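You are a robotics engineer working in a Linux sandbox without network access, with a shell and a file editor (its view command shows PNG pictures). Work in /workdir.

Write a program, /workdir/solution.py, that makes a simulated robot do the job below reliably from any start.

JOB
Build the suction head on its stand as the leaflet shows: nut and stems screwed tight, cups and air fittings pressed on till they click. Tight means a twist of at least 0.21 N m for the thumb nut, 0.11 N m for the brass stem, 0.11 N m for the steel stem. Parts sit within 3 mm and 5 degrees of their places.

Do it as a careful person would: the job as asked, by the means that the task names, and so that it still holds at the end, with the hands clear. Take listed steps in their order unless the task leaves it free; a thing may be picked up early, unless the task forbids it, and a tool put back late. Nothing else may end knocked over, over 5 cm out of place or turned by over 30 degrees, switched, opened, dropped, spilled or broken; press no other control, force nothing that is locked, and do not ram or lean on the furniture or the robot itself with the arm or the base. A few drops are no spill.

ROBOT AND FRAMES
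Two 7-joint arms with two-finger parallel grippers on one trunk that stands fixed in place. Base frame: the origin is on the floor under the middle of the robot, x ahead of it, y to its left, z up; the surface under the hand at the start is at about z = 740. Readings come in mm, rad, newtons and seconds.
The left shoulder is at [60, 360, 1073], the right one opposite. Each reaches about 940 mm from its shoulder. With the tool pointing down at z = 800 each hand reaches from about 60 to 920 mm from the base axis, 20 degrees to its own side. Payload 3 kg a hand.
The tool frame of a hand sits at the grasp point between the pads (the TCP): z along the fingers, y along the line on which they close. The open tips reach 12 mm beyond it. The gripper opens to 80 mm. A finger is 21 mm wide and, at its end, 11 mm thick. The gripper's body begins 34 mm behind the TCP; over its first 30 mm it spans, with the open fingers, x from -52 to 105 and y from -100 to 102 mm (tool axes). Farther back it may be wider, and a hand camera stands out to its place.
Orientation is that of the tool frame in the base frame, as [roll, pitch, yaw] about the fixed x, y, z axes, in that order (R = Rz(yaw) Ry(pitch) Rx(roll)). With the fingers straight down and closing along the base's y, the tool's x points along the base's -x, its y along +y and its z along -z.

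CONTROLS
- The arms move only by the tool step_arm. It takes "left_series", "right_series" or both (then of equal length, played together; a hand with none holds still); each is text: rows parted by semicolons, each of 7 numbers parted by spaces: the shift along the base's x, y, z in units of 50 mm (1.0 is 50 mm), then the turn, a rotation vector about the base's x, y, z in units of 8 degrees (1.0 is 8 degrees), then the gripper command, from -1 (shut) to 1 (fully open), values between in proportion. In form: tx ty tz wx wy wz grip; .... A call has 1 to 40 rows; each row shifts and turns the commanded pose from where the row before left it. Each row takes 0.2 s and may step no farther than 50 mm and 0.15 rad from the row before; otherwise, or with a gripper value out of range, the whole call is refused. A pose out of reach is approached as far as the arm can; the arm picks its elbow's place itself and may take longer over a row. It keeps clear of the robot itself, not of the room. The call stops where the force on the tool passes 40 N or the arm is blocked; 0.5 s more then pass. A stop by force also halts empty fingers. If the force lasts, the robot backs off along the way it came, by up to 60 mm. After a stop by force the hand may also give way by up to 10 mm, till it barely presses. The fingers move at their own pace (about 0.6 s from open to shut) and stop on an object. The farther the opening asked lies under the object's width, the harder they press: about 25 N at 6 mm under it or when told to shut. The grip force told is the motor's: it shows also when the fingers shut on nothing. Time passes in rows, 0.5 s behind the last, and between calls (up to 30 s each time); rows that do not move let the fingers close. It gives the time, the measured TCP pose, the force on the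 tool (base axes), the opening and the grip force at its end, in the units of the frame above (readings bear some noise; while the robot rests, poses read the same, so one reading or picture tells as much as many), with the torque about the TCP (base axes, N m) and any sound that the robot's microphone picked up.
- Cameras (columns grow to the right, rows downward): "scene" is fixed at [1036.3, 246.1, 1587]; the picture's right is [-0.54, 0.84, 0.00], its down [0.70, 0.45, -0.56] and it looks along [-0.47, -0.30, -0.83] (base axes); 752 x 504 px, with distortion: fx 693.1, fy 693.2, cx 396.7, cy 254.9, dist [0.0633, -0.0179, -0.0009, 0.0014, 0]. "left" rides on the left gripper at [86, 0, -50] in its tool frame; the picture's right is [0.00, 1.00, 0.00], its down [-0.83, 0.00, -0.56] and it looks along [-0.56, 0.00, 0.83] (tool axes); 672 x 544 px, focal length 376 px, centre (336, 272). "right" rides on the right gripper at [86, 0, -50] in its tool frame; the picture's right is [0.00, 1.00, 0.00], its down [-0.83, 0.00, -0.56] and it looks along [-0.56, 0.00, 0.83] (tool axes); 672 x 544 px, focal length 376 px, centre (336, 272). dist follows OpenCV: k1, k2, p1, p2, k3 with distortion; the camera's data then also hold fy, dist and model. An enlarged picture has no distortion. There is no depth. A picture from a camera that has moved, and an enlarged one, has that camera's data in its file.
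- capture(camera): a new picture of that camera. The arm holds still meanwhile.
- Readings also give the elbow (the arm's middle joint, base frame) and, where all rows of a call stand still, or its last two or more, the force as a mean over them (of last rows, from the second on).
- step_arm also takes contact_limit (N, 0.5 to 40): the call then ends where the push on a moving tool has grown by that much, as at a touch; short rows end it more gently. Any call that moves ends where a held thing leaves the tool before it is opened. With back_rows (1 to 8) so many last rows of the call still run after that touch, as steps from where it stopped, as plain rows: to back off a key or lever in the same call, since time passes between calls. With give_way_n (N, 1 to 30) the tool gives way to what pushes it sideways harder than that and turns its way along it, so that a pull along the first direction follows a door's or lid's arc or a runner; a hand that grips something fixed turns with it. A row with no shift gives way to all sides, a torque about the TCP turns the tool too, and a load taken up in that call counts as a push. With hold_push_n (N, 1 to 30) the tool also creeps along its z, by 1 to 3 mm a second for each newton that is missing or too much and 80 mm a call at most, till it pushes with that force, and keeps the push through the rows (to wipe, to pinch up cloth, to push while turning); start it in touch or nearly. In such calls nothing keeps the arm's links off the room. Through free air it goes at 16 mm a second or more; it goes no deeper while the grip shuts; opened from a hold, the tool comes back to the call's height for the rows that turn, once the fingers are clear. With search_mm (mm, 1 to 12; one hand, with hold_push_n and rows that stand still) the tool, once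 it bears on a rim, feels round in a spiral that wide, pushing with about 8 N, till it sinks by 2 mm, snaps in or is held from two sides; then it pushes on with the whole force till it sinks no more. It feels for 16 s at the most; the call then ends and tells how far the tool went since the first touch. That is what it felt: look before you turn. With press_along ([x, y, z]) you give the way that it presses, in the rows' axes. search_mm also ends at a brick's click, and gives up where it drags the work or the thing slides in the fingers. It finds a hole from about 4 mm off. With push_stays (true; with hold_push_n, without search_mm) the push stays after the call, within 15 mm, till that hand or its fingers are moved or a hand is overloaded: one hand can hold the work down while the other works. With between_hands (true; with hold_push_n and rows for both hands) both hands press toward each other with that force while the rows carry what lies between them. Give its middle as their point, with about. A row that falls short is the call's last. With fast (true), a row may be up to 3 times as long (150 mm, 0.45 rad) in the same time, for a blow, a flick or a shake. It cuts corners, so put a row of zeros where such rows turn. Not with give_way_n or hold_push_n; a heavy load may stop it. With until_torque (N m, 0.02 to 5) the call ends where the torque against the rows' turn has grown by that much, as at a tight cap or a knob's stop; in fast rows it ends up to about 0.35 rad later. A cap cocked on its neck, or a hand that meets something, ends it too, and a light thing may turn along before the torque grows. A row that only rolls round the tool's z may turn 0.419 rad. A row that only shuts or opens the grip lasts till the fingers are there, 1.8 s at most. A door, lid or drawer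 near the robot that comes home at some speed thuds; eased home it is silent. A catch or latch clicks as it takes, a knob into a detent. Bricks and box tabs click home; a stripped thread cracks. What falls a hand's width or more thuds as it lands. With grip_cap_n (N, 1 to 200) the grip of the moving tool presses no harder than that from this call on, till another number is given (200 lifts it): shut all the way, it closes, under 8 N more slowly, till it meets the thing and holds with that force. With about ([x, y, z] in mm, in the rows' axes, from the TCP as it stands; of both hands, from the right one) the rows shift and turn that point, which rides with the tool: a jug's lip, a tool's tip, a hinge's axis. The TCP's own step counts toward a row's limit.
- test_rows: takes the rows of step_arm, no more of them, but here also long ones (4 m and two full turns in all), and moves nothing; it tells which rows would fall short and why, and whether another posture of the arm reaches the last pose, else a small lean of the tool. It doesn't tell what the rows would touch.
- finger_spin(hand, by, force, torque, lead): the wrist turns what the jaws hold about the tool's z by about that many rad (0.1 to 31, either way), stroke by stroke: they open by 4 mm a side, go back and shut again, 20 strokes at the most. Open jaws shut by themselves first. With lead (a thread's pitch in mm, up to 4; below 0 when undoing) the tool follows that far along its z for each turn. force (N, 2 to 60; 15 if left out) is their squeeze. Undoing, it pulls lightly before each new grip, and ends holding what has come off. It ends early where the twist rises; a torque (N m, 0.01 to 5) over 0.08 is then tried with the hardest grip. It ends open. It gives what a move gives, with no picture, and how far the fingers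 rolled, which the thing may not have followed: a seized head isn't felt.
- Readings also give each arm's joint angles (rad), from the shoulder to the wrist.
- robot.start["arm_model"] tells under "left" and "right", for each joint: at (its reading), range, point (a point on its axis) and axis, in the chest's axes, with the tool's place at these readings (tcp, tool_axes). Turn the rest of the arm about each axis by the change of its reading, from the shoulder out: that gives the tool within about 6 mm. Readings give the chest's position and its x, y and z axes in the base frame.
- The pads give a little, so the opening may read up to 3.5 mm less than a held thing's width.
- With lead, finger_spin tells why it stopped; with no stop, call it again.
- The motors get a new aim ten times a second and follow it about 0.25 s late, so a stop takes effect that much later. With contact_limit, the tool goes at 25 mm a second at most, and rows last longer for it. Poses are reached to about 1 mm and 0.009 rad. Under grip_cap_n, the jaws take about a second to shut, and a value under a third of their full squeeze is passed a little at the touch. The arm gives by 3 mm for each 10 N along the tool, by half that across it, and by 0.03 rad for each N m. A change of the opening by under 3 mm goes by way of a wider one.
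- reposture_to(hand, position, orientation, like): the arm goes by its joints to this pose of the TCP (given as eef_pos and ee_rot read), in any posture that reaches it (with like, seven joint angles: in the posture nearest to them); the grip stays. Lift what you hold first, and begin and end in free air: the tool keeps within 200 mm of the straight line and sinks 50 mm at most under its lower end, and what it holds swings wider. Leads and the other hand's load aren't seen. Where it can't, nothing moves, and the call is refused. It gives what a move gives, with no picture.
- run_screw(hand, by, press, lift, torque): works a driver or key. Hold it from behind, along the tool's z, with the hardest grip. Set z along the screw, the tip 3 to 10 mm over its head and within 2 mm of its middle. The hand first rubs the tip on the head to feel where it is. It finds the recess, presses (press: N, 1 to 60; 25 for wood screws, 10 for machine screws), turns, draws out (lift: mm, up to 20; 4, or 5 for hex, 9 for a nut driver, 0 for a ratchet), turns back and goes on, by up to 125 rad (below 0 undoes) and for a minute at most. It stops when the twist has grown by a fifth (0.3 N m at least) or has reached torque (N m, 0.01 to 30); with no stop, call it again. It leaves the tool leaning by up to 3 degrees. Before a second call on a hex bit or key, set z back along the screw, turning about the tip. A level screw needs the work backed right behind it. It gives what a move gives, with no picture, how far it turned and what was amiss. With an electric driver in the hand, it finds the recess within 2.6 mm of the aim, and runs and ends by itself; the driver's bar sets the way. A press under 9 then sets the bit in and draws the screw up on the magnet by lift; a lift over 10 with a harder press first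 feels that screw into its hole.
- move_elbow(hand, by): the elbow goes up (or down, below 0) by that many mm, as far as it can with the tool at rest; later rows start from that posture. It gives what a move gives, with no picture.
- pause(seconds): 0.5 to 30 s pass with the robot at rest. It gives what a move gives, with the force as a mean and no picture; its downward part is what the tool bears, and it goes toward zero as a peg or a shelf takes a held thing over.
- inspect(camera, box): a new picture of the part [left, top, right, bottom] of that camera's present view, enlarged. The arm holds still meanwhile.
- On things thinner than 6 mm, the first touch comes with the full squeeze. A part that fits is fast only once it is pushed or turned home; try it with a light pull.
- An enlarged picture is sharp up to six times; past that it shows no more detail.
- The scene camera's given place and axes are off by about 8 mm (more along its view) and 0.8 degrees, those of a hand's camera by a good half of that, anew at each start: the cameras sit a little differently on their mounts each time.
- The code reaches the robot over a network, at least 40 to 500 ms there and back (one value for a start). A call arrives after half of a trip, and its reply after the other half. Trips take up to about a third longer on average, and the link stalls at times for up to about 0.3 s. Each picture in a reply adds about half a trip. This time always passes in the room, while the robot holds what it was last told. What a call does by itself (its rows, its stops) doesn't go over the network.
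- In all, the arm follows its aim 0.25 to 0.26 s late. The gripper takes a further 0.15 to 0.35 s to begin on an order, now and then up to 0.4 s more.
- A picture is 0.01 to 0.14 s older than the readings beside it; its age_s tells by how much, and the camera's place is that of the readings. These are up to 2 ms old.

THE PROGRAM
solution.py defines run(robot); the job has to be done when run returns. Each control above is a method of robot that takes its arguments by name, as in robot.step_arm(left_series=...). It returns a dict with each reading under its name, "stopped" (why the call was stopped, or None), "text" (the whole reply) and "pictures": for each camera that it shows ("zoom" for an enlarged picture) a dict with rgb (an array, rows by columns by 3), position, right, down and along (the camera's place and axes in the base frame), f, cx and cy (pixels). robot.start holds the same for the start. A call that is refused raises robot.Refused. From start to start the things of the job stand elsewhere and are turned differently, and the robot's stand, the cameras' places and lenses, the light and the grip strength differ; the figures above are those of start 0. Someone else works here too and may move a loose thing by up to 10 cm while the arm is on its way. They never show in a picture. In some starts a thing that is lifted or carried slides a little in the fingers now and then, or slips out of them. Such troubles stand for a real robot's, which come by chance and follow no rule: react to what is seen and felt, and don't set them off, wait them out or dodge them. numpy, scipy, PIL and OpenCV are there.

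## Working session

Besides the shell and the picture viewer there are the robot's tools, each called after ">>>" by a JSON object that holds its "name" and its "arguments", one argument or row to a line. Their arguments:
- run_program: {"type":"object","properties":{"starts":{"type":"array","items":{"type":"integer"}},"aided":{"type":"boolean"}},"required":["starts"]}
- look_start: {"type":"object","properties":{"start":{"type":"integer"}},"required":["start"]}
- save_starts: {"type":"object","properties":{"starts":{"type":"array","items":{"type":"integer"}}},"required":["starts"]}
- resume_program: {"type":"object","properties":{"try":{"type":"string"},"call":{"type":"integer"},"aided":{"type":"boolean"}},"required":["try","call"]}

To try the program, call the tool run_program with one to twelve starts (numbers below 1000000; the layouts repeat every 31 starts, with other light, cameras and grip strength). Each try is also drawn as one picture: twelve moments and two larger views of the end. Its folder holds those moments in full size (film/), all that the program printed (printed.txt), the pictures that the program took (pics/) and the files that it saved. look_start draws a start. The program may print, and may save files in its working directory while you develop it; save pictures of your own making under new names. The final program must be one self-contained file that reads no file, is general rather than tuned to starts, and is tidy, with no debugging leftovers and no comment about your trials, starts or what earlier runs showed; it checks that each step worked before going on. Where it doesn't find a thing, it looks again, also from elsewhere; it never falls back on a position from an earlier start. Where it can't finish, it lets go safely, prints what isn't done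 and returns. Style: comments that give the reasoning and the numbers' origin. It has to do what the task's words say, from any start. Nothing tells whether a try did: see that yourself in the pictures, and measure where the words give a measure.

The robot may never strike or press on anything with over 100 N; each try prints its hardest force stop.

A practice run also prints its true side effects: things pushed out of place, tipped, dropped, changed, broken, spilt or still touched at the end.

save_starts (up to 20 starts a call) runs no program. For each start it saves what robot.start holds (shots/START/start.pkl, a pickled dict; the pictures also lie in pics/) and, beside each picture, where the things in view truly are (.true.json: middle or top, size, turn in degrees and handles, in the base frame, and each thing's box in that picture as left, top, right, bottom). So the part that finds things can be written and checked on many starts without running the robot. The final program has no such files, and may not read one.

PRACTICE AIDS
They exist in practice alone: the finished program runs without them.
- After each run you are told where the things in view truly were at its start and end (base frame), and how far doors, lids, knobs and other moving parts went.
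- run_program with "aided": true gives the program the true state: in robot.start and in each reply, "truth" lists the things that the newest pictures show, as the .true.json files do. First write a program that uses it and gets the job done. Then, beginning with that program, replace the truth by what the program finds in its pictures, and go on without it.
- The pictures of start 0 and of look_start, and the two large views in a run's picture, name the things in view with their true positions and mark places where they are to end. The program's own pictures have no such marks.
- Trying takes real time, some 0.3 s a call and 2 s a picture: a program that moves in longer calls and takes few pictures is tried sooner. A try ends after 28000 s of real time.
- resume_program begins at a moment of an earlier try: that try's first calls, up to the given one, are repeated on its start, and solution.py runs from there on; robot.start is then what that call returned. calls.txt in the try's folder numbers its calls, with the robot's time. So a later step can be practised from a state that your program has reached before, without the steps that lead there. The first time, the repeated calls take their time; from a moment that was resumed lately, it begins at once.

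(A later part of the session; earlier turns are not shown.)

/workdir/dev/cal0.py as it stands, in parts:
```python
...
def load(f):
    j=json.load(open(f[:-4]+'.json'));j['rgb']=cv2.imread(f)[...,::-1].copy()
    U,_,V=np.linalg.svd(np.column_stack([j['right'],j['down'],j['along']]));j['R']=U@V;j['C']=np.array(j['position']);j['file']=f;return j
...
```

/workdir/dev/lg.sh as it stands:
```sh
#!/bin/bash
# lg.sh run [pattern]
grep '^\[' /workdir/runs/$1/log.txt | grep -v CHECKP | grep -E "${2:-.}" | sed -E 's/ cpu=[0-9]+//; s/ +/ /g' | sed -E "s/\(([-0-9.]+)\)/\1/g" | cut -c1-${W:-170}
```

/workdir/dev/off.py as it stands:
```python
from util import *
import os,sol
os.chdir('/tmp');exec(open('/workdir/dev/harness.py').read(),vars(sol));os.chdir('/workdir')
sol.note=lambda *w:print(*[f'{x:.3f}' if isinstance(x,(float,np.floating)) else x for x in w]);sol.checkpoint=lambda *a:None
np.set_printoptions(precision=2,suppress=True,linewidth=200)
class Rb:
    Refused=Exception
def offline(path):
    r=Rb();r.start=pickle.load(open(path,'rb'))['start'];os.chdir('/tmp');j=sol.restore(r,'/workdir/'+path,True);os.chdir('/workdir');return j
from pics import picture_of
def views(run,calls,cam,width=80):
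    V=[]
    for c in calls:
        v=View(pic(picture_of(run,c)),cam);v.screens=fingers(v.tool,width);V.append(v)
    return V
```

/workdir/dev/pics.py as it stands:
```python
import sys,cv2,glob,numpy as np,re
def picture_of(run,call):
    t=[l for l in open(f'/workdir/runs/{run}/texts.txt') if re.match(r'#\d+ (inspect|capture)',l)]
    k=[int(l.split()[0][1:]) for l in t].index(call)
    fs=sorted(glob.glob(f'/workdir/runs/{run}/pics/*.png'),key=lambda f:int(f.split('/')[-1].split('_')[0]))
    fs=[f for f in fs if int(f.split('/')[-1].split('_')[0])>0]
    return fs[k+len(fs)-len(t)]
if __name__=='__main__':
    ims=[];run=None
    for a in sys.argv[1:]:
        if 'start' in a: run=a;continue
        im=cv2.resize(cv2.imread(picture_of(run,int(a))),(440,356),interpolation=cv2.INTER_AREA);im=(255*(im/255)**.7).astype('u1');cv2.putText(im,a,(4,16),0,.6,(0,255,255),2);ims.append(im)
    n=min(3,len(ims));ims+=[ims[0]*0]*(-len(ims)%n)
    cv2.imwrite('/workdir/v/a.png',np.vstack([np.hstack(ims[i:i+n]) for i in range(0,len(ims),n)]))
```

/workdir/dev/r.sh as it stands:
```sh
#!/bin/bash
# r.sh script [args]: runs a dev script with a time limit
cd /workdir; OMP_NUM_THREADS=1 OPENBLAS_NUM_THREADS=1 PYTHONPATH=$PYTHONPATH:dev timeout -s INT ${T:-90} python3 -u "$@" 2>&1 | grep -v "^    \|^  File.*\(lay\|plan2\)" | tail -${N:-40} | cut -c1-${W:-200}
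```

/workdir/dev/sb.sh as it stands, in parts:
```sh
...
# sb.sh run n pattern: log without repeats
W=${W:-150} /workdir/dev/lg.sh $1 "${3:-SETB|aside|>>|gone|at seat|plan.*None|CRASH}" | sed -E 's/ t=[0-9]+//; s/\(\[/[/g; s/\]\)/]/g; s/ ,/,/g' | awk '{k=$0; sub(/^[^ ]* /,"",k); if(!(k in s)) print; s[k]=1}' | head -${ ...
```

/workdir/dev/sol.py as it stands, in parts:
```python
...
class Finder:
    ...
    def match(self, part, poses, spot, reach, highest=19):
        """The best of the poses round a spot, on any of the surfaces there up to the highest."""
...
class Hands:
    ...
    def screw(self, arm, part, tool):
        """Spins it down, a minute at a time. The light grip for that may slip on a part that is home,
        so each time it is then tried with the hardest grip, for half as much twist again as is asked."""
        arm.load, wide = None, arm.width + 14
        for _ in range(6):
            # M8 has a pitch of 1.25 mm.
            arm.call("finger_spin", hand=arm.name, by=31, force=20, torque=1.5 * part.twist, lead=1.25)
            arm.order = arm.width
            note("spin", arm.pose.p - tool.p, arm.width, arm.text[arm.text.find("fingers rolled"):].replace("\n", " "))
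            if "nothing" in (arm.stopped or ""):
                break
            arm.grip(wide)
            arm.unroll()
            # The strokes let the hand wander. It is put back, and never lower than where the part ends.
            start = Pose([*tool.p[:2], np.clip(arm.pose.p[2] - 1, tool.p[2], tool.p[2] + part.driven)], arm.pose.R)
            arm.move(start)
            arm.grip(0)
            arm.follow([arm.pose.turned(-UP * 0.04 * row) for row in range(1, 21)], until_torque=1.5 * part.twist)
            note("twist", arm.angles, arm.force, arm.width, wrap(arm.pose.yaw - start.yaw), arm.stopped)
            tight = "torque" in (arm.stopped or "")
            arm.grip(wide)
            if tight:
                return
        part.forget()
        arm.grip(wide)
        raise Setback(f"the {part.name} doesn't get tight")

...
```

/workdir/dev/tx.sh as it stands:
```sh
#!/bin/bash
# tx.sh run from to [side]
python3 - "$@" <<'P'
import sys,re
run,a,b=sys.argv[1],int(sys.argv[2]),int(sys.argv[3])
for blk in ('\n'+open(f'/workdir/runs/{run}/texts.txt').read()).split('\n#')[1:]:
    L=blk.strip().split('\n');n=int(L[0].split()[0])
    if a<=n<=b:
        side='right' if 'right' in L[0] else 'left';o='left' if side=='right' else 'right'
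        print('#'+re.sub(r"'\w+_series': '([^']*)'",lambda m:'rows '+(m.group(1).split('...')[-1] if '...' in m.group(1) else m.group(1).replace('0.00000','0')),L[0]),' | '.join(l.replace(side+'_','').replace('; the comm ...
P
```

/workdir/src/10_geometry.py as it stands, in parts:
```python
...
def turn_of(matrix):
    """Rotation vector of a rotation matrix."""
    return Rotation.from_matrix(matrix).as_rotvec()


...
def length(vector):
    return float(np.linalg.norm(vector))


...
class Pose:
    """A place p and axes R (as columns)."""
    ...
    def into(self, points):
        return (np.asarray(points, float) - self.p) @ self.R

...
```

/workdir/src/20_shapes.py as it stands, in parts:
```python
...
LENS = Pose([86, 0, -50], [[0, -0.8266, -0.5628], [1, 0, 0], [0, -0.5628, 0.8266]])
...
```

```bash
cd /workdir; python3 - <<'E'
import re,glob,collections
d=collections.defaultdict(list)
for f in sorted(glob.glob('runs/03[67]_*/log.txt')):
    calls=collections.defaultdict(list)
    for l in open(f):
        m=re.match(r'\[(\d+) .*?\] hold (?!arm)(.*?) (-?[\d.]+) \[(.*?)\] (\S+) (\S+) (\S+) (\S+)',l)
        if m: calls[m[1]].append((float(m[6])*float(m[7])*(0.8 if float(m[3]) else 1),m[2],float(m[6]),float(m[7]),float(m[4].split()[2])))
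    for c,v in calls.items():
        b=max(v);d[b[1]].append((b[2],b[3],b[4],f[5:16],c))
for k,v in d.items():
    v.sort();print(k,len(v),[x for x in v if x[0]<.5][:9])
E
```

```text
tool flange 51 [(0.441, 0.399, 0.56, '036_start57', '35')]
spacer 54 [(0.308, 0.475, 2.21, '037_start83', '166'), (0.319, 0.467, 2.12, '037_start83', '162'), (0.389, 0.468, -1.0, '036_start51', '64'), (0.475, 0.557, 0.27, '037_start80', '64'), (0.478, 0.534, -1.06, '036_start51', '68'), (0.495, 0.498, -0.19, '037_start89', '64')]
washer 48 []
thumb nut 51 [(0.383, 0.42, -9.56, '037_start88', '173'), (0.447, 0.438, -9.31, '037_start88', '177')]
brass stem 91 [(0.295, 0.294, -11.0, '036_start48', '83'), (0.301, 0.3, -7.6, '036_start58', '348'), (0.331, 0.273, -7.71, '036_start58', '529'), (0.449, 0.461, 0.01, '036_start58', '270'), (0.451, 0.494, -0.46, '036_start58', '412'), (0.453, 0.466, -0.1, '037_start89', '179'), (0.459, 0.42, -0.01, '037_start92', '256'), (0.462, 0.471, -0.59, '036_start58', '541'), (0.462, 0.48, -0.32, '036_start58', '335')]
steel stem 54 [(0.444, 0.437, -0.26, '037_start89', '210'), (0.481, 0.392, -3.47, '037_start89', '214'), (0.495, 0.384, -0.2, '036_start59', '193')]
black cup 44 [(0.385, 0.4, -1.26, '037_start91', '654'), (0.459, 0.541, -0.43, '036_start59', '239')]
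orange cup 47 [(0.486, 0.446, 0.31, '037_start92', '344')]
inner air fitting 36 [(0.454, 0.472, -0.05, '037_start89', '278'), (0.477, 0.444, -0.21, '037_start89', '274')]
outer air fitting 23 [(0.296, 0.264, -0.03, '036_start49', '349'), (0.338, 0.433, -0.02, '036_start49', '345'), (0.439, 0.373, 0.04, '037_start80', '388'), (0.485, 0.39, -6.02, '036_start59', '287')]
```

```bash
cd /workdir; W=210 dev/lg.sh 037_start91 | head -32; for r in runs/03[67]_*; do echo -n "${r:5} "; grep -h calibrated $r/log.txt | sed -E 's/.*calibrated//; s/ +/ /g' | tr '\n' '|'; echo; done
```

```text
[18 t=16] stand 0.827
[18 t=16] leaflet 0.870 [ 547.63 -246.92 740.99] -2.968
[28 t=39] calibrated left 0.816 [634.87 49.93 739.69] 3.140 [ 0.46 -0.37 -0.73] [-4.19 2.77 5.62]
[28 t=39] search tool arm 0.640 [733.75 -16.05 739.37] 0.000
[28 t=39] search tool flange 0.574 [ 846.96 -151.27 738.75] 0.000
[28 t=39] search spacer 0.515 [877.64 55.66 738.8 ] 0.000
[28 t=39] search thumb nut 0.624 [606.63 121.22 739.07] 0.000
[28 t=39] search brass stem 0.514 [494.93 25.99 748.76] 0.000
[28 t=39] search orange cup 0.504 [ 609.49 -119.13 746.99] 1.424
[28 t=39] search black cup 0.580 [678.79 -6.37 769.95] 2.563
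[28 t=39] search inner air fitting 0.472 [415.61 126.29 739.98] 0.000
[28 t=39] search outer air fitting 0.458 [ 528.68 -169.64 739.95] 0.000
[28 t=39] search steel stem 0.543 [510.14 120.08 738.75] 0.000
[28 t=39] search washer 0.579 [359.37 66.61 739.32] 0.000
[28 t=39] plan tool flange ('right', 2.18, ([-0.3 , 0. , -0.96]), 0, ([ 0. , 0. , 38.5]), (21.8, ([ 0., 0., 50.])), (21.8, ([ 0., 0., 50.])))
[41 t=92] calibrated right 0.818 [635.2 49.97 743.74] 3.139 [0.26 0.01 4.39] [ -2.24 0.19 -15.65]
[43 t=103] sight tool flange [ 0.56 0.8 -0. ] -0.001 0.925 0.575
[46 t=108] width 7.100 7.800 [-1.62 2.07 -0.11] 200
[48 t=111] hold tool flange 0.000 [ 0. -0. -1.64] 0.000 0.696 0.544 7.100
[50 t=115] hold tool flange 0.000 [ 0. -0. -0.14] 0.002 0.704 0.530 7.100
[50 t=115] hold tool flange -1.500 [ 0. -0. -0.03] 0.002 0.695 0.539 7.100
[52 t=120] lower tool flange [-0.53 1.6 6.28] [-0.4 -0.1 0.3] True
[53 t=123] search [-0.73 0.2 -1.82] [ 0.14 -0.99 4.59] stopped in row 5 (right hand): it sank and bears again, or is held from two sides; the commanded pose is now the measured one
[57 t=128] head [-0.61 0.39 -0. ] 0.000 0.000 0.963
[58 t=128] sight tool flange [-0.6 0.38 -0. ] 0.000 0.940 0.445
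[58 t=128] plan spacer ('left', 3.4, ([-0.43, 0. , -0.9 ]), 0, ([ 9.5 , 0. , 16.67]), (65.8, ([ 0., 0., 61.])), (65.8, ([ 0., 0., 61.])))
[61 t=144] sight spacer [ 1.14 0.08 -0. ] 0.008 0.596 0.389
[64 t=150] width 50.900 51.800 [ 0.63 -0.57 0.38] 200
[66 t=154] hold spacer 0.000 [ 0. 0. -1.37] 0.010 0.307 0.408 50.900
[66 t=154] hold spacer 3.000 [-0. -0. -3.16] -0.001 0.523 0.456 50.900
[69 t=158] head [-0.84 0.48 -0. ] 0.000 -0.000 0.920
[70 t=158] hold spacer 0.000 [-0. -0. 0.03] -0.000 0.557 0.471 50.900
036_start47  left 0.833 [590.59 166.12 739.51] -2.357 [-0.76 0.24 -0.88] [ 1.22 -0.85 -4.85]|
036_start48  left 0.785 [635.17 -0.25 739.95] -3.141 [ 0.42 -0.61 -0.8 ] [3.21 0.43 4.67]| right 0.811 [635.18 -0.09 739.76] -3.141 [ 0.03 0.03 -0.1 ] [-1.42 -0.16 5.39]|
036_start49  left 0.815 [634.94 49.49 739.58] -3.141 [-0.09 -0.62 -0.75] [ 3.45 1.14 -8.98]| right 0.797 [634.93 49.72 739.75] 3.141 [-0.02 0.11 -0.19] [-3.39 -0.85 -5.9 ]|
036_start50  left 0.806 [661.4 95.78 739.73] -2.356 [ 0.82 0.16 -0.91] [-0.66 0.04 7.65]| right 0.792 [661.34 95.97 739.48] -2.355 [-0.28 0.11 -0.16] [2.55 0.59 5.59]|
036_start51  left 0.795 [634.87 -0.25 740.36] -3.138 [-0.09 0.68 -0.77] [-1.47 2.5 -1.95]| right 0.816 [634.88 -0.25 739.86] -3.137 [-0.25 -0.04 0.1 ] [-1.98 -3.72 -3.85]|
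036_start52  left 0.805 [661.45 95.9 739.49] -2.354 [ 0.77 0.6 -0.96] [-1.85 -4.63 0.54]|
036_start53  left 0.805 [635.28 0.08 740.14] -3.139 [-0.13 0.43 -0.78] [-0.58 2.2 7.45]|
036_start54  left 0.823 [590.56 165.97 739.65] -2.355 [-0.79 -0.19 -0.94] [-1.22 -0.89 9.3 ]| right 0.791 [591.09 166.45 739.96] -2.355 [ 0.05 -0.15 0.39] [ 0.81 -1.62 9.1 ]|
036_start55  left 0.793 [634.72 49.44 739.6 ] -3.137 [-0.68 0.2 -0.78] [ 1.08 -0.93 -1.78]| right 0.787 [634.98 49.84 739.83] -3.137 [-0.08 0.13 0.16] [-1.33 -3.3 -6.12]|
036_start57  left 0.826 [635.09 49.71 739.54] -3.136 [-0.61 0.34 -0.85] [ 1.61 0.47 -6.22]|
036_start58  left 0.802 [635.27 0.13 739.7 ] -3.138 [-0.1 0.66 -0.69] [0.37 1.38 4.5 ]| right 0.830 [635.35 0.15 740.05] -3.138 [0.01 0.05 0.04] [-4.22 0.06 -5.07]|
036_start59  left 0.776 [634.87 49.98 740.49] 3.141 [ 0.51 -0.32 -0.72] [ 2.28 2.67 -9.39]| right 0.827 [635.24 50.03 740.03] 3.141 [-0.08 0.12 -0.1 ] [2. 0.22 4.38]|
037_start78  left 0.826 [590.08 166.12 739.86] -2.360 [ 0.44 0.28 -0.77] [-1.7 -1.33 -1.96]|
037_start80  left 0.791 [634.85 50.17 739.9 ] 3.139 [-0.39 -0.63 -0.84] [3.49 1.31 7.52]| right 0.796 [634.94 50. 739.64] 3.139 [ 0.06 -0.07 0.03] [-1.21 -3.81 9.85]|
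037_start81  left 0.824 [660.85 95.65 739.49] -2.360 [-0.81 0.03 -0.9 ] [-2.75 -1.87 -5.43]| right 0.802 [661.05 96.22 739.21] -2.359 [-0.11 -0.04 0.12] [-0. -4.99 2.79]|
037_start82  left 0.796 [635.15 0.27 740.06] -3.140 [-0.05 -0.61 -0.81] [ 0.18 -2.38 -5.99]| right 0.796 [635.19 0.19 740.35] -3.140 [ 0.02 -0.01 0.09] [-3.61 -2.21 -1.41]|
037_start83  left 0.773 [660.69 95.38 739.57] -2.358 [ 0.11 -0.55 -0.81] [-3.95 2.73 -3.46]| right 0.854 [661.51 95.89 739.21] -2.358 [ 0.16 -0.05 0.04] [-1.66 -5.12 -0.27]|
037_start84  left 0.820 [634.78 -0.03 739.82] 3.141 [ 0.98 -0.07 -0.89] [-2.83 -4.16 11.06]| right 0.788 [635.34 0.13 739.79] 3.141 [0.09 0.28 0.32] [-4.71 6.01 4.85]|
037_start85  left 0.818 [590.42 166.19 739.77] -2.356 [ 0.5 0.16 -0.77] [ 2.42 -0.67 6.28]| right 0.820 [590.93 166.54 739.52] -2.356 [ 0.09 0.11 -0.22] [ 1.34 -2.5 -3.5 ]|
037_start87  left 0.745 [590.32 165.89 739.38] -2.358 [-0.53 -0.48 -0.92] [-2.72 -3.16 -1.27]|
037_start88  left 0.796 [635.18 49.89 739.98] -3.139 [ 0.83 -0.16 -0.79] [-3.72 -0.21 5.22]| right 0.752 [635.45 50.09 739.57] -3.139 [0.13 0.19 0.03] [-2.13 -1.62 5.87]|
037_start89  left 0.813 [634.9 -0.14 740.03] -3.140 [-0.75 -0.33 -0.8 ] [-4.32 0.55 8.25]| right 0.809 [635.03 0.05 739.77] -3.141 [-0.01 0.03 0.09] [-2.05 -0.93 -6.15]|
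037_start91  left 0.816 [634.87 49.93 739.69] 3.140 [ 0.46 -0.37 -0.73] [-4.19 2.77 5.62]| right 0.818 [635.2 49.97 743.74] 3.139 [0.26 0.01 4.39] [ -2.24 0.19 -15.65]|
037_start92  left 0.794 [684.53 49.58 739.99] -3.139 [ 0.67 0.46 -0.86] [-2.42 1.08 -7.52]| right 0.780 [684.81 49.59 739.69] -3.139 [-0.15 0.04 0.17] [-3.06 1.63 0.96]|
```

```bash
cd /workdir; cat src/30_vision.py src/36_fixtures.py
```

```text
# ---------------------------------------------------------------------------
# Vision: models are laid over the pictures and moved till their edges meet those seen.
# ---------------------------------------------------------------------------

class Camera:
    """What is learnt about one camera: how it really sits on its mount, and its colour cast."""

    def __init__(self):
        self.error, self.cast, self.known = Pose(), None, False
        self.shift, self.shifts = np.zeros(3), []

    def compare(self, told, expected):
        """The place told with a picture lies up to 1 mm, always the same way, from where the tool's reading puts it."""
        if not self.known:
            self.shifts.append(expected - told)
            self.shift = np.mean(self.shifts, axis=0)

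    def balance(self, views):
        """Takes the colour cast from the mat. False if too little of that shows."""
        colours = [colour for colour in (mat_colour(view.rgb) for view in views) if colour is not None]
        if colours:
            self.cast = np.median(colours, axis=0)
        return bool(colours)


class View:
    """One picture and the place it was taken from."""

    def __init__(self, picture, camera, screens=()):
        u, _, v = np.linalg.svd(np.column_stack([picture[key] for key in ("right", "down", "along")]))
        self.told = Pose(picture["position"], u @ v)
        self.camera, self.screens = camera, list(screens)
        self.f = float(picture["f"])
        self.centre = np.array([picture["cx"], picture["cy"]], float) - 0.5
        self.rgb = cv2.GaussianBlur(picture["rgb"].astype(np.float32), (0, 0), 0.8)
        self.size = np.array(self.rgb.shape[1::-1])
        self.sketches = {}

    @property
    def pose(self):
        return self.told.shifted(self.camera.shift) @ self.camera.error

    @property
    def tool(self):
        return self.told.shifted(self.camera.shift) @ LENS.inverse()

    def pixels(self, points):
        local = self.pose.into(points)
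        return local[..., :2] / np.maximum(local[..., 2:], 1e-3) * self.f + self.centre

    def holds(self, pixels, margin=2):
        return ((pixels >= margin) & (pixels <= self.size - 1 - margin)).all(-1)

    def scale(self, point):
        """Pixels to the mm at a point."""
        return self.f / max(self.pose.into(point)[2], 1.0)

    def outline(self, thing, others=(), screened=True):
        """The thing's edge points that this view should show, their pixels, and the edges' normals there."""
        eye = self.pose.p
        points, tangents = thing.shape.edges(thing.pose.into(eye))
        points, tangents = thing.pose.out(points), tangents @ thing.pose.R.T
        pixels = self.pixels(points)
        keep = self.holds(pixels)
        keep[keep] = in_sight(points[keep], eye, [thing, *others, *self.screens * screened])
        return points[keep], pixels[keep], self.normals(points[keep], tangents[keep])

    def normals(self, points, tangents):
        return unit(self.pixels(points + 0.2 * tangents) - self.pixels(points))[:, ::-1] * [1, -1]


def mosaic(tiles):
    """One picture from two rows of two. The exposure differs between pictures, so it is matched at the seams."""
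    def below(upper, lower):
        return np.concatenate([upper, lower * np.median((upper[-1] + 1) / (lower[0] + 1))])

    rows = [below(*(tile["rgb"].swapaxes(0, 1).astype(np.float32) for tile in row)).swapaxes(0, 1) for row in tiles]
    return dict(tiles[0][0], rgb=np.ascontiguousarray(below(*rows)))


def sample(image, pixels):
    """An image's values at a 2-d array of pixel positions."""
    return cv2.remap(image, pixels.astype(np.float32), None, cv2.INTER_LINEAR, borderMode=cv2.BORDER_REPLICATE)


def edge_offsets(view, pixels, normals, reach):
    """How far along each normal (pixels) the nearest clear edge lies, and how clear it is (0 to 1)."""
    steps = np.arange(-np.ceil(reach) - 2, np.ceil(reach) + 2.1)
    lines = pixels[:, None] + normals[:, None] * steps[:, None]
    along = (normals[:, ::-1] * [1, -1])[:, None]
    profile = sum(sample(view.rgb, lines + along * side) for side in (-2, -1, 0, 1, 2)) / 5
    slope = np.linalg.norm(profile[:, 2:] - profile[:, :-2], axis=2)
    # Contrast counts against the brightness round it, so that black on dark grey is an edge too.
    contrast = slope / (profile[:, 1:-1].mean(2) + 30)
    clear = contrast / (contrast + 0.1)
    peaks = (slope[:, 1:-1] >= slope[:, :-2]) & (slope[:, 1:-1] >= slope[:, 2:])
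    best = (peaks * clear[:, 1:-1] * np.exp(-0.7 * (steps[2:-2] / reach) ** 2)).argmax(1) + 1
    rows = np.arange(len(best))
    a, b, c = slope[rows, best - 1], slope[rows, best], slope[rows, best + 1]
    fraction = np.clip(0.5 * (a - c) / np.minimum(a - 2 * b + c, -1e-6), -0.5, 0.5)
    return steps[1:-1][best] + fraction, np.where(peaks[rows, best - 1] & (b > 3), clear[rows, best], 0)


def fit(thing, views, freedom, reaches=(2.0, 1.2, 0.8, 0.5, 0.4), others=(), cameras=(), axes=np.eye(3)):
    """Moves a thing (and corrects the cameras named) till its edges lie on the pictures' edges.

    freedom: how far the thing may plausibly be off, as mm along and rad about the axes.
    reaches: how far (mm) an edge is looked for, round by round.
    Returns the share of its edges that were found in the pictures."""
    first, count, share = thing.pose, 6 + 6 * len(cameras), 0.0
    pivot = thing.shape.middle
    # A hand camera's mount is off by about 5 mm and 0.5 degrees (task sheet).
    stiffness = np.diag(1 / np.maximum(np.r_[freedom, ([6.0] * 3 + [0.012] * 3) * len(cameras)], 1e-4) ** 2)
    stiffness[:6, :6] = np.kron(np.eye(2), axes) @ stiffness[:6, :6] @ np.kron(np.eye(2), axes).T
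    for reach in reaches:
        rows, gaps, weights, widths, total = [], [], [], [], 0
        for view in views:
            points, pixels, normals = view.outline(thing, others)
            if len(points) < 6:
                continue
            scale, pose = view.scale(thing.middle), view.pose
            width = max(reach * scale, 2.0)
            offsets, clear = edge_offsets(view, pixels, normals, width)
            local = pose.into(points)
            slope = np.c_[normals, -(normals * local[:, :2]).sum(1) / local[:, 2]] * (view.f / local[:, 2:])
            outer = slope @ pose.R.T
            row = np.zeros((len(points), count))
            row[:, :6] = np.c_[outer, np.cross(points - thing.middle, outer)]
            if view.camera in cameras:
                k = 6 + 6 * cameras.index(view.camera)
                row[:, k:k + 6] = np.c_[-slope, np.cross(slope, local)]
            # Neighbouring edge points err together, so each counts as good to 0.4 mm plus a pixel only.
            rows.append(row)
            gaps.append(offsets)
            weights.append(clear / (0.4 * scale + 1) ** 2)
            widths.append(np.full(len(points), width))
            total += len(points)
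        if not rows:
            return 0.0
        rows, gaps, weights, widths = map(np.concatenate, (rows, gaps, weights, widths))
        drift = np.concatenate([thing.middle - first.out(pivot), turn_of(thing.pose.R @ first.R.T)]
                               + [np.r_[camera.error.p, turn_of(camera.error.R)] for camera in cameras])
        step = np.zeros(count)
        for tightness in (1.0, 1.5, 2.0, 2.5):
            trust = weights / (1 + (tightness * (gaps - rows @ step) / widths) ** 2) ** 2
            step = np.linalg.solve((rows.T * trust) @ rows + stiffness,
                                   (rows.T * trust) @ gaps - stiffness @ drift)
        thing.pose = thing.pose.turned(step[3:6], thing.middle).shifted(step[:3])
        for k, camera in enumerate(cameras, 1):
            camera.error = camera.error @ Pose(step[6 * k:6 * k + 3], turn(step[6 * k + 3:6 * k + 6]))
        share = float(((weights > 0) & (np.abs(gaps - rows @ step) < 0.75 * widths)).sum() / total)
    return share


def mat_outline(views, table):
    """Chart of the distance (mm) inside the mat's edge; below 0 outside it. The mat is convex."""
    mat = ndimage.binary_opening(Chart.layers(views, "mat", table).max(0).filled(0) > 0.6, iterations=3)
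    labels, _ = ndimage.label(mat)
    cells = np.argwhere(np.bincount(labels[mat]).argmax() == labels)
    inside = cv2.fillConvexPoly(np.zeros(mat.shape, np.uint8), cv2.convexHull(cells[:, ::-1].astype(np.int32)), 1)
    return (ndimage.distance_transform_edt(inside) - ndimage.distance_transform_edt(1 - inside)) * Chart.CELL


def best_yaw(chart, spot, points, yaws):
    """The yaw at which a shape's points, set at the spot, cover most of what the chart shows."""
    return max(yaws, key=lambda yaw: chart[Chart.cells(upright(spot, yaw).out(points))].mean())


def find_stand(views, table):
    """The stand is known by its orange seat, 64 mm across; the dark plate gives its yaw."""
    plate, best = Chart.colour(views, "slate", table + 10), (0.15, None)
    for spot in Chart.peaks(Chart.colour(views, "orange", table + SEAT_TOP), 60, 0.1, 3):
        yaw = best_yaw(plate, spot, STAND.points[STAND.colours == "slate"], np.radians(np.arange(0, 360, 3)))
        poses = [upright(spot + UP * table, yaw + more) for more in np.radians([-4, 0, 4])]
        best = max(best, best_match(STAND, poses, square(20, 4), views, 5), key=lambda match: match[0])
    return Thing(STAND, best[1]) if best[1] else None


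def find_leaflet(views, stand):
    """The pose, facing the stand, at which the board is pale just inside its edge and not just outside."""
    def frame(border):
        corners = [(-210 - border, -border, 0), (210 + border, -border, 0),
                   (210 + border, 297 + border, 0), (-210 - border, 297 + border, 0)]
        points = np.concatenate([segment(a, b, 36)[0] for a, b in zip(corners, corners[1:] + corners[:1])])
        return LEAFLET.solids[0].pose.out(points)

    points = np.concatenate([frame(-14), frame(-70), frame(14)])
    signs = np.r_[np.ones(len(points) - len(frame(14))), -np.ones(len(frame(14)))]
    spots = Chart.GRID[::10, ::10].reshape(-1, 3) + UP * stand.pose.p[2]
    papers = []
    for view in views:
        drawn = sketch(view, stand.middle, 8)
        paper = cv2.blur(drawn.colour("pale"), (3, 3)) * (0.4 + 2 * cv2.blur(drawn.busy, (15, 15)))
        papers.append((view, drawn, (paper - 0.4 * drawn.colour("mat") - 0.3) * drawn.open))
    best = (0.0, None)
    for yaw in np.radians(np.arange(0, 360, 6)):
        facing = spots[unit(stand.middle - spots) @ level(yaw - np.pi / 2) > 0.6]
        scores = np.zeros(len(facing))
        for view, drawn, paper in papers:
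            pixels = view.pixels(facing[:, None] + upright([0, 0, 0], yaw).out(points))
            scores += (paper[drawn.cells(pixels)] * view.holds(pixels)) @ signs
        if len(scores) and scores.max() > best[0]:
            best = (scores.max(), upright(facing[scores.argmax()], yaw))
    return Thing(LEAFLET, best[1]) if best[1] else None
```

```bash
cd /workdir; dev/tx.sh 037_start91 29 42 | cut -c1-420; python3 - <<'E'
import json,glob
for f in sorted(glob.glob('/workdir/runs/037_start91/pics/0[34]*.json'))[:12]:
    d=json.load(open(f));print(f[-20:],[round(x,1) for x in d['position']],d.get('age_s'))
E
```

```text
#29 step_arm {rows x15} time_s: 72.3 | eef_pos: [539.6, 362.3, 1240.2] | ee_rot: [-3.141, 0.005, 3.142] | contact_force: [-0.5, 0.5, -0.8] | gripper_width: 80.2 | finger_force: 0.1
#30 step_arm {rows x28} time_s: 79.5 | eef_pos: [643.8, 50.4, 859.5] | ee_rot: [-3.141, 0.0, 0.477] | contact_force: [-0.1, 0.5, 0.3] | gripper_width: 80.0 | finger_force: 0.1
#31 inspect {'camera': 'right', 'box': [176, 147, 479, 392]} 
#32 capture {'camera': 'right'} 
#33 step_arm {rows x11} time_s: 82.8 | eef_pos: [589.7, 76.7, 846.5] | ee_rot: [-3.138, -0.702, -0.529] | contact_force: [0.7, 0.4, -0.3] | gripper_width: 80.0 | finger_force: 0.0
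#34 inspect {'camera': 'right', 'box': [188, 148, 486, 389]} 
#35 capture {'camera': 'right'} 
#36 step_arm {rows x11} time_s: 86.1 | eef_pos: [636.0, 40.9, 858.9] | ee_rot: [-3.14, 0.003, -1.517] | contact_force: [-0.2, -0.2, 0.6] | gripper_width: 80.0 | finger_force: 0.0
#37 inspect {'camera': 'right', 'box': [186, 149, 489, 394]} 
#38 step_arm {rows x10} time_s: 89.0 | eef_pos: [625.9, 46.3, 859.5] | ee_rot: [3.136, 0.0, -2.721] | contact_force: [0.0, -0.3, -0.2] | gripper_width: 80.0 | finger_force: 0.1
#39 inspect {'camera': 'right', 'box': [183, 150, 484, 394]} 
#40 step_arm {rows x11} time_s: 92.1 | eef_pos: [660.1, 25.2, 855.0] | ee_rot: [-3.14, -0.503, 2.36] | contact_force: [-0.2, 0.5, -0.3] | gripper_width: 80.0 | finger_force: 0.1
#41 inspect {'camera': 'right', 'box': [186, 150, 484, 391]} 
#42 step_arm {rows x26} time_s: 102.6 | eef_pos: [846.3, -151.9, 826.6] | ee_rot: [-3.136, -0.3, -0.792] | contact_force: [-0.5, 0.8, 0.6] | gripper_width: 21.4 | finger_force: 0.0
1/pics/030_zoom.json [542.5, 78.8, 911.3] 0.032
1/pics/033_zoom.json [625.0, 37.6, 941.3] 0.044
1/pics/038_zoom.json [717.9, 88.7, 905.4] 0.044
/pics/039_right.json [717.9, 88.7, 905.3] 0.045
1/pics/041_zoom.json [618.7, 59.1, 935.3] 0.049
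/pics/042_right.json [618.7, 59.2, 935.2] 0.037
1/pics/045_zoom.json [640.3, -42.6, 904.6] 0.044
1/pics/047_zoom.json [549.8, 12.1, 905.7] 0.025
```

```bash
cd /workdir; cat > dev/f11.py <<'E'
from off import *
import glob
fs=sorted(glob.glob('shots/*/start.pkl'),key=lambda f:int(f.split('/')[1]))
S=[(f.split('/')[1],pickle.load(open(f,'rb'))) for f in fs]
for r in sorted(glob.glob('runs/03[67]_*')):
    f=sorted(glob.glob(r+'/state_*.pkl'))
    if f: S.append((r[5:],pickle.load(open(f[0],'rb'))['start']))
for n,s in S:
    out=[];odd=False
    for a in('left','right'):
        t=Pose(s[a+'_eef_pos'],Rotation.from_euler('xyz',s[a+'_ee_rot']).as_matrix());p=s['pictures'][a]
        R=np.column_stack([p[k] for k in('right','down','along')]);d=t.into(p['position'])-LENS.p;w=turn_of(LENS.R.T@t.R.T@R)*1000
        out.append(f"{d} {np.round(w)} {p['f']:.0f} {p['rgb'].shape[:2]}");odd|=length(d)>1.8 or length(w)>8
    if odd or n in('0','1','2'): print(n,*out)
print(len(S))
E
dev/r.sh dev/f11.py; grep -n "LENS" src/*.py | cut -c1-170
```

```text
0 [-0.2   0.46 -0.8 ] [ 0. -0. -0.] 376 (544, 672) [0.2  0.08 0.1 ] [-0. -1. -0.] 376 (544, 672)
1 [-0.3 -0.4 -0.9] [ 2. -0. -0.] 376 (544, 672) [0.   0.14 0.2 ] [ 1.  0. -1.] 376 (544, 672)
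2 [-0.7  -0.19 -0.8 ] [-0.  1.  2.] 376 (544, 672) [0.2  0.02 0.2 ] [-0.  1.  2.] 376 (544, 672)
28 [ 0.3  -0.71 -0.9 ] [-1.  2.  1.] 376 (544, 672) [-1.3  -0.07  2.1 ] [-1.  2.  2.] 376 (544, 672)
037_start91 [ 0.9   0.31 -0.8 ] [ 1.  1. -1.] 376 (544, 672) [-2.6  -0.03  4.1 ] [ 1. -0. -1.] 376 (544, 672)
55
src/20_shapes.py:82:LENS = Pose([86, 0, -50], [[0, -0.8266, -0.5628], [1, 0, 0], [0, -0.5628, 0.8266]])
src/30_vision.py:45:        return self.told.shifted(self.camera.shift) @ LENS.inverse()
src/40_arm.py:20:    return Pose(point - axes @ LENS.out([0, 0, distance]), axes)
src/40_arm.py:199:        local = (self.pose @ LENS @ self.camera.error).into(point)
src/40_arm.py:214:        self.camera.compare(picture["position"], (self.pose @ LENS).p)
src/55_bench.py:195:                    and space.reaches(pose) and in_sight(point[None], (pose @ LENS).p, [self.leaflet])[0]:
src/60_grips.py:147:            seen = in_sight(cloud[::len(cloud) // 20], (tool.shifted(best.way) @ LENS).p, self.screens).mean()
src/70_hands.py:39:        if unit((arm.pose @ LENS).p - part.middle)[2] > 0.95:
```

```bash
cd /workdir; for s in 78 80 81 82 83 84 85 87 89 92; do echo "== $s"; W=170 dev/lg.sh 037_start$s "SETB|unwound|centred" ; done; grep -n -B12 "40 N\|force on the tool pass" runs/037_start87/texts.txt | grep "^[0-9]*.#\|stopped" | cut -c1-300
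```

```text
== 78
[295 t=1001] SETBACK the outer air fitting doesn't click
[319 t=1079] SETBACK the outer air fitting doesn't click
[345 t=1158] centred [ 0.76 -0.7 -0.56] [-0.12 -0.1 0.58] 22.100
[353 t=1170] centred [-0.34 -0.3 0.14] [ 0.17 -0.31 -0.06] 22.100
[361 t=1182] centred [0.26 0.3 0.24] [ 0.15 -0.18 0.07] 22.500
== 80
[368 t=1220] SETBACK the outer air fitting isn't where it should be
[411 t=1357] SETBACK the outer air fitting doesn't click
[435 t=1426] SETBACK the outer air fitting doesn't click
[458 t=1496] SETBACK the outer air fitting doesn't click
[481 t=1566] SETBACK the outer air fitting doesn't click
[504 t=1636] SETBACK the outer air fitting doesn't click
[531 t=1712] centred [-1.24 -0.17 1.46] [-0.24 0.23 -0.31] 21.400
== 81
[269 t=970] SETBACK the orange cup isn't where it should be
[344 t=1180] centred [0.04 0.45 0.29] [-0.07 -0.16 0.4 ] 22.000
== 82
[111 t=212] SETBACK the tool arm has slid in the fingers
[115 t=221] unwound [ 0.39 0.26 0.03 1.59 -0.19 1.76 -0.36] [ 569.1 -179.9 1110.1] None
[115 t=221] SETBACK there is no free way for the right hand
[340 t=1037] SETBACK the outer air fitting doesn't click
[366 t=1110] centred [-0.69 0.17 0.05] [-0.21 0.11 0.4 ] 21.500
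== 83
[54 t=130] SETBACK the spacer has slipped
[70 t=167] SETBACK the spacer has slipped
[84 t=197] SETBACK the spacer isn't where it should be
[92 t=218] SETBACK the spacer isn't where it should be
[181 t=493] SETBACK the steel stem isn't where it should be
[456 t=1444] centred [ 0.31 -0.75 0.39] [-0.45 -0.28 0.51] 21.800
== 84
[274 t=893] SETBACK the left hand fell short
[275 t=920] SETBACK the left hand fell short
[276 t=946] SETBACK the left hand fell short
[277 t=971] SETBACK the left hand fell short
[278 t=998] SETBACK the left hand fell short
[279 t=1024] SETBACK the left hand fell short
[295 t=1105] unwound [ 0.46 -0.07 0.23 2.23 -1.16 1.21 -1.09] [ 555.9 -147.1 1110.3] None
[304 t=1126] unwound [ 0.89 0.52 0.15 1.35 -0.63 2.19 -0.62] [ 446. 16.5 1109.9] None
== 85
[87 t=196] SETBACK the tool arm misses the stud
[369 t=1221] centred [1.08 0.81 0.28] [ 0.16 -0.65 0.27] 22.100
== 87
[316 t=1017] centred [ 0.17 -1.13 0.32] [ 0.31 -0.2 0.19] 22.000
== 89
[300 t=982] SETBACK the outer air fitting doesn't click
[323 t=1053] SETBACK the outer air fitting doesn't click
[346 t=1123] SETBACK the outer air fitting doesn't click
[372 t=1198] centred [ 0.17 0.33 -0.07] [0.04 0. 0.13] 21.900
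== 92
[126 t=254] SETBACK the tool arm misses the stud
[238 t=588] SETBACK the hand met something beside the brass stem
[317 t=930] unwound [ 0.09 -0.05 -0.09 2.03 -0.01 1.16 0. ] [ 599.9 -360.1 1109.3] None
[391 t=1102] centred [0.09 0.2 0.21] [-0.06 -0.29 0.44] 22.300
[399 t=1114] centred [-0.71 -0.8 0.21] [ 0.01 -0.14 -0.01] 22.500
[407 t=1125] centred [0.49 0.4 0.51] [-0.2 0.2 0.43] 22.300
1263:stopped in row 1 (left hand): the force on the tool passed its limit at 40 N (the readings are from after the stop); the commanded pose is now the measured one
```

```bash
cd /workdir; for s in 78 80 81 82 83 84 85 87 89 92; do echo "== $s"; W=400 dev/lg.sh 037_start$s "twist|press |spin" | sed -E 's/ t=[0-9]+//; s/twist \[[^]]*\]/twist/; s/stopped in row/row/; s/\((left|right) hand\)//; s/; the commanded.*//; s/the torque against.*/TORQUE/; s/fingers rolled//' | cut -c1-150 | awk '/press/{printf "%s p%s z%s %s; ",$1,$3,$6,$NF; next} /spin/{printf "\n%s",substr($0,1,100); next} {printf " || %s ", $0}'; echo; done | cut -c1-330 | head -60
```

```text
== 78

[133] spin [ 0.94 -0.41 3.77] 44.400 : 19.024 strokes: 7 || [138] twist [3.7 0.3 0.1] 28.900 -0.798 None 
[140] spin [ 1.44 -0.91 1.37] 45.600 : 17.628 strokes: 7 || [145] twist [ 2.4 -0.2 0. ] 28.300 -0.794 None 
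[147] spin [0.24 0.99 2.07] 44.100 : 14.486 strokes: 6 || [152] twist [ 1.1 -0.4 -0.2] 28.700 -0.031 row 3 : the torque grew by the amount asked 
[184] spin [-1.4 1.25 0.24] 32.800 : 18.85 strokes: 7 || [189] twist [0.3 1.5 0.4] 20.800 -0.801 None 
[191] spin [ 0.2 0.25 -0.66] 34.400 : 5.131 strokes: 5 stopped: the twist at the wrist rose to the t || [196] twist [1.1 0.4 0.2] 20.700 -0.028 row 3 : the torque grew by the amount asked 
[216] spin [-3.14 2.74 2.78] 27.800 : 14.347 strokes: 8 || [221] twist [-0.3 1. 1.1] 16.400 -0.803 None 
[223] spin [-0.94 0.24 2.78] 27.700 : 9.233 strokes: 7 stopped: the twist at the wrist rose to the t || [228] twist [ 0.9 0.2 -0.2] 16.700 -0.210 row 6 : the torque grew by the amount asked [291] p12 z-2.92 False; [292] p20 z-3.02 False; [293] p30 z-3.22 False; [315] p12 z1. False; [316] p20 z0.9 False; [317] p30 z0.8 False; 
== 80

[133] spin [ 0.32 -0.93 5.57] 44.900 : 18.675 strokes: 7 || [138] twist [ 1.8 -2. 1.5] 28.500 -0.803 None 
[140] spin [ 0.12 -0.93 1.67] 45.100 : 17.453 strokes: 7 || [145] twist [ 5.2 -1.2 -1.3] 28.200 -0.800 None 
[147] spin [ 0.92 0.17 -0.13] 44.600 : 0.489 strokes: 2 stopped: the twist at the wrist rose to the  || [152] twist [ 3.5 -2. -0.1] 28.300 -0.023 row 3 : the torque grew by the amount asked 
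[171] spin [ 0.46 -0.27 1.24] 32.900 : 18.85 strokes: 7 || [176] twist [2.3 0.6 1.9] 20.400 -0.801 None 
[178] spin [ 0.26 0.03 -1.76] 34.100 : 5.131 strokes: 5 stopped: the twist at the wrist rose to the  || [183] twist [ 1. -0.8 0.3] 20.600 -0.011 row 2 : the torque grew by the amount asked 
[202] spin [0.31 1.25 2. ] 26.900 : 18.85 strokes: 7 || [207] twist [-0.7 0.2 -1.4] 16.800 -0.794 None 
[209] spin [0.31 0.45 0.7 ] 27.600 : 1.1 strokes: 3 stopped: the twist at the wrist rose to the torq || [214] twist [ 0.7 0.4 -0.3] 16.800 -0.802 None 
[216] spin [ 0.21 -0.65 0.1 ] 27.800 : 1.117 strokes: 3 stopped: the twist at the wrist rose to the  || [221] twist [-0.3 0.3 -0.2] 16.600 -0.798 None 
[223] spin [0.01 0.05 0.4 ] 28.000 : 1.1 strokes: 3 stopped: the twist at the wrist rose to the torq || [228] twist [ 1. -1.3 -0.9] 16.500 -0.052 row 3 : the torque grew by the amount asked [248] p12 z-0.35 True; [407] p12 z0.8 False; [408] p20 z0.7 False; [409] p30 z0.7 False; [431] p12 z0.1 False; [432] p20 z0. False; [433] p3
== 81

[165] spin [-0.75 -0.94 5.37] 44.400 : 18.675 strokes: 7 || [170] twist [ 0.4 -1.4 0.7] 28.800 -0.801 None 
[172] spin [-0.55 -1.04 0.57] 44.600 : 17.453 strokes: 7 || [177] twist [ 0.2 -0.7 0. ] 28.800 -0.796 None 
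[179] spin [ 0.65 -0.54 -0.43] 44.400 : 0.209 strokes: 2 stopped: the twist at the wrist rose to the || [184] twist [ 0.2 -0.3 0.3] 28.800 -0.334 row 10 : the torque grew by the amount asked 
[203] spin [-1.02 0.57 1.1 ] 33.000 : 18.85 strokes: 7 || [208] twist [-2.3 -0.5 0.1] 20.900 -0.801 None 
[210] spin [ 0.18 -0.63 -0.5 ] 32.900 : 4.957 strokes: 5 stopped: the twist at the wrist rose to the || [215] twist [ 0.6 -0.2 0.4] 20.500 -0.091 row 3 : the torque grew by the amount asked 
[234] spin [-1.16 0.15 1.22] 26.800 : 14.905 strokes: 8 || [239] twist [ 0.5 -0.6 0. ] 16.700 -0.805 None 
[241] spin [-0.86 0.15 0.42] 27.500 : 9.023 strokes: 7 stopped: the twist at the wrist rose to the t || [246] twist [ 0.7 -0.2 0.7] 16.700 -0.150 row 5 : the torque grew by the amount asked 
== 82

[180] spin [-1.33 -0.73 4.81] 44.700 : 18.675 strokes: 7 || [185] twist [-0.6 0.3 -0.2] 28.600 -0.802 None 
[187] spin [-1.13 -0.63 -0.09] 44.600 : 17.453 strokes: 7 || [192] twist [-0.1 -0.3 -0.4] 28.700 -0.798 None 
[194] spin [ 0.57 -0.63 0.31] 45.500 : 0.384 strokes: 2 stopped: the twist at the wrist rose to the  || [199] twist [ 0.1 -0.5 -0.3] 28.300 -0.023 row 3 : the torque grew by the amount asked 
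[218] spin [-0.47 1.1 0.57] 33.000 : 18.675 strokes: 7 || [223] twist [-0.3 0.3 0.1] 20.400 -0.801 None 
[225] spin [-0.17 -0.9 -1.33] 32.700 : 5.393 strokes: 5 stopped: the twist at the wrist rose to the  || [230] twist [-0.9 0.4 -0.3] 20.300 -0.067 row 3 : the torque grew by the amount asked 
[252] spin [-0.33 -0.59 1.03] 27.800 : 18.989 strokes: 8 || [257] twist [0.1 0.4 1.1] 16.500 -0.799 None 
[259] spin [-0.03 1.11 0.23] 16.900 : 1.798 strokes: 8 stopped: the arm has no room for the strokes || [264] twist [-3.8 0.2 1. ] 16.600 -0.799 None 
[266] spin [-0.53 -1.49 0.73] 27.200 : 1.292 strokes: 4 stopped: the twist at the wrist rose to the  || [271] twist [ 0.8 0. -0.4] 16.300 -0.014 row 2 : the torque grew by the amount asked [291] p12 z-0.43 True; [307] p12 z-1.51] True; [336] p12 z-0.33 False; [337] p20 z-0.43 False; [338] p30 z-0.63 False; 
== 83

[284] spin [-0.15 0.91 3.47] 44.500 : 18.675 strokes: 7 || [289] twist [-0.2 -0.4 -1. ] 28.100 -0.800 None 
[291] spin [0.35 0.61 0.17] 44.600 : 17.453 strokes: 7 || [296] twist [0.9 2.2 1.9] 28.400 -0.800 None 
[298] spin [-0.35 0.61 0.77] 44.000 : 6.615 strokes: 5 stopped: the twist at the wrist rose to the t || [303] twist [ 0.7 -0.2 0.5] 28.100 -0.289 row 9 : the torque grew by the amount asked 
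[322] spin [-0.62 1.08 0.06] 33.000 : 18.85 strokes: 7 || [327] twist [ 0.4 0. -0.2] 20.400 -0.801 None 
[329] spin [ 1.28 -0.82 -0.84] 33.500 : 5.393 strokes: 6 stopped: the twist at the wrist rose to the || [334] twist [0.6 0.3 0.2] 20.500 -0.015 row 2 : the torque grew by the amount asked 
[353] spin [0.27 0.41 1.79] 28.000 : 18.675 strokes: 8 || [358] twist [-0.9 -1. 0.4] 16.500 -0.808 None 
[360] spin [0.57 0.01 0.69] 27.800 : 2.496 strokes: 4 stopped: the twist at the wrist rose to the to || [365] twist [ 0.4 -0.6 0.6] 16.700 -0.801 None 
[367] spin [-0.63 1.11 2.09] 27.400 : 13.195 strokes: 7 || [372] twist [ 1. -0.5 0. ] 16.500 -0.166 row 6 : the torque grew by the amount asked 
== 84

[132] spin [-0.22 0.85 5.26] 44.400 : 18.675 strokes: 7 || [137] twist [0.4 0.4 1. ] 28.700 -0.803 None 
[139] spin [0.08 1.65 2.16] 44.400 : 17.453 strokes: 7 || [144] twist [-2.4 1.6 0.6] 28.400 -0.797 None 
[146] spin [-1.12 0.25 0.86] 43.900 : 0.035 strokes: 2 stopped: the twist at the wrist rose to the t || [151] twist [ 0.1 -1.3 0. ] 28.600 -0.063 row 4 : the torque grew by the amount asked 
[171] spin [-1.15 2.28 1.73] 32.900 : 19.024 strokes: 7 || [176] twist [-5.2 -0.7 1.1] 21.000 -0.796 None 
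[178] spin [-0.85 1.18 0.13] 32.500 : 4.957 strokes: 5 stopped: the twist at the wrist rose to the t || [183] twist [-0.5 -1.3 0.1] 20.900 -0.096 row 3 : the torque grew by the amount asked 
[203] spin [-0.59 0.66 1. ] 27.900 : 18.972 strokes: 8 || [208] twist [-0.2 0.2 -0.1] 16.500 -0.801 None 
[210] spin [-0.49 1.16 -0.4 ] 26.700 : 1.117 strokes: 3 stopped: the twist at the wrist rose to the  || [215] twist [ 0.1 0.1 -1. ] 16.600 -0.801 None 
[217] spin [-0.39 0.86 0.3 ] 27.800 : 1.1 strokes: 3 stopped: the twist at the wrist rose to the tor || [222] twist [ 0.6 0.5 -0.1] 16.700 -0.492 row 13 : the torque grew by the amount asked 
== 85
```

```bash
cd /workdir; W=200 dev/lg.sh 037_start89 | awk -F'[[ ]' '$2>=262 && $2<=370' | sed -E 's/ t=[0-9]+//; s/; the commanded.*//' | head -60
```

```text
[263] lower orange cup [-0.29 -0.23 7.08] [-0.2 -0.6 1.1] True
[264] search [ 2.11 -3.23 -0.42] [-0.02 -0.59 6.69] stopped in row 5 (right hand): it sank and bears again, or is held from two sides
[265] press 12 [ 2.31 -2.93 -1.22] [-2.31 -2.43 10.83] 22.100 None True
[267] plan inner air fitting ('right', 1.27, ([-0.3 , 0. , -0.96]), 0, ([ 3. , 0. , 25.6]), (27.6, ([ 0., 0., 50.])), (27.6, ([ 0., 0., 50.])))
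[269] sight inner air fitting [0.25 0.73 0. ] 0.000 0.902 0.420
[272] width 13.000 13.600 [-0.51 -0.1 -0.85] 200
[274] hold inner air fitting 0.000 [ 0. 0. -0.21] 0.000 0.477 0.444 13.000
[277] head [-0.22 -0.32 0. ] -0.012 0.009 0.952
[278] hold inner air fitting 0.000 [ 0. -0. -0.05] -0.000 0.454 0.472 13.000
[278] hold inner air fitting 1.500 [ 0. -0. -0.15] 0.000 0.444 0.485 13.000
[280] lower inner air fitting [ 0.46 0.16 -0.28] [-0.3 -0.8 0.8] True
[282] plan outer air fitting ('left', 8.8, ([-0.75, 0. , -0.66]), 0, ([11. , 0. , 23.6]), (27.6, ([ 0., 0., 50.])), (17.6, ([ 0.7, -70. , 12. ])))
[285] sight outer air fitting [ 0.21 -0.24 0. ] 0.000 0.898 0.335
[288] width 12.900 13.600 [ 0.46 0.31 -0.47] 200
[292] head [-0.11 0.28 -0. ] 0.009 0.012 0.876
[294] lower outer air fitting [-0.37 -0.34 10.6 ] [-1.4 -0.6 0.4] True
[295] search [0.93 3.76 0.8 ] [-1.01 -0.46 7.04] stopped in row 5 (left hand): it sank and bears again, or is held from two sides
[296] press 12 [0.93 3.66 0.7 ] [-2.78 2.23 11. ] 12.900 None False
[297] press 20 [1.03 3.56 0.6 ] [-4.92 4.64 19.09] 12.900 None False
[298] press 30 [1.03 3.36 0.5 ] [-7.25 7.04 29.08] 12.900 None False
[300] SETBACK the outer air fitting doesn't click
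[304] put down outer air fitting [ 0.37 0.39 -0.1 ] [ 0.7 -0.2 0. ] True
[307] sight outer air fitting [-1.92 -0.48 0. ] -0.000 0.909 0.341
[307] plan outer air fitting ('left', 7.56, ([-0.81, 0. , -0.58]), 0, ([ 8. , 0. , 23.4]), (27.6, ([ 0., 0., 50.])), (17.6, ([ 0.93, -69.99, 12. ])))
[309] sight outer air fitting [0.07 0.15 0. ] 0.000 0.963 0.490
[312] width 13.000 13.600 [-0.19 -0.28 0.03] 200
[316] head [ 0.83 0.08 -0. ] 0.012 -0.012 0.946
[318] lower outer air fitting [-0.37 -0.13 0. ] [-0.1 0.7 0.7] True
[319] press 12 [-0.37 -0.13 -0.1 ] [-2.75 2.43 11.21] 13.000 None False
[320] press 20 [-0.27 -0.33 -0.2 ] [-4.65 3.99 18.5 ] 13.000 None False
[321] press 30 [-0.27 -0.43 -0.3 ] [-6.11 5.62 28.9 ] 13.000 None False
[323] SETBACK the outer air fitting doesn't click
[327] put down outer air fitting [0.63 0.75 0.1 ] [ 0. -0.2 0.1] True
[330] sight outer air fitting [ 0.01 -0.26 0. ] 0.000 0.890 0.522
[330] plan outer air fitting ('left', 7.49, ([-0.81, 0. , -0.58]), 0, ([ 8. , 0. , 23.4]), (27.6, ([ 0., 0., 50.])), (17.6, ([ -0.8, -70. , 12. ])))
[332] sight outer air fitting [-0.22 0.05 0. ] -0.000 0.963 0.522
[335] width 12.900 13.600 [-0.12 -0.01 0.13] 200
[339] head [ 0.21 0.04 -0. ] -0.012 -0.010 0.874
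[341] lower outer air fitting [ 0.03 -0.46 0.9 ] [0.4 0. 1.4] True
[342] press 12 [ 0.23 -0.56 0.3 ] [-1.03 1.25 10.58] 12.900 None False
[343] press 20 [ 0.23 -0.66 0.2 ] [-2.26 2.89 18.77] 12.900 None False
[344] press 30 [ 0.33 -0.76 0.1 ] [-4.7 4.88 28.78] 12.900 None False
[346] SETBACK the outer air fitting doesn't click
[350] put down outer air fitting [ 0.84 -0.21 -0. ] [0. 1. 0.7] True
[353] sight outer air fitting [-0.32 0.25 0. ] 0.000 0.892 0.314
[353] plan outer air fitting ('left', 7.49, ([-0.81, 0. , -0.58]), 0, ([ 8. , 0. , 23.4]), (27.6, ([ 0., 0., 50.])), (17.6, ([ -0.62, -70. , 12. ])))
[355] sight outer air fitting [ 0.24 -0.02 0. ] 0.000 0.929 0.308
[358] width 12.800 13.600 [0.05 0.11 0.13] 200
[362] head [0.53 0.03 0. ] -0.010 -0.008 0.942
[364] lower outer air fitting [-0.21 -0.33 1.4 ] [ 0.1 -0.1 0.7] True
[369] head [ 0.65 -0.02 0. ] -0.008 -0.014 0.984
```

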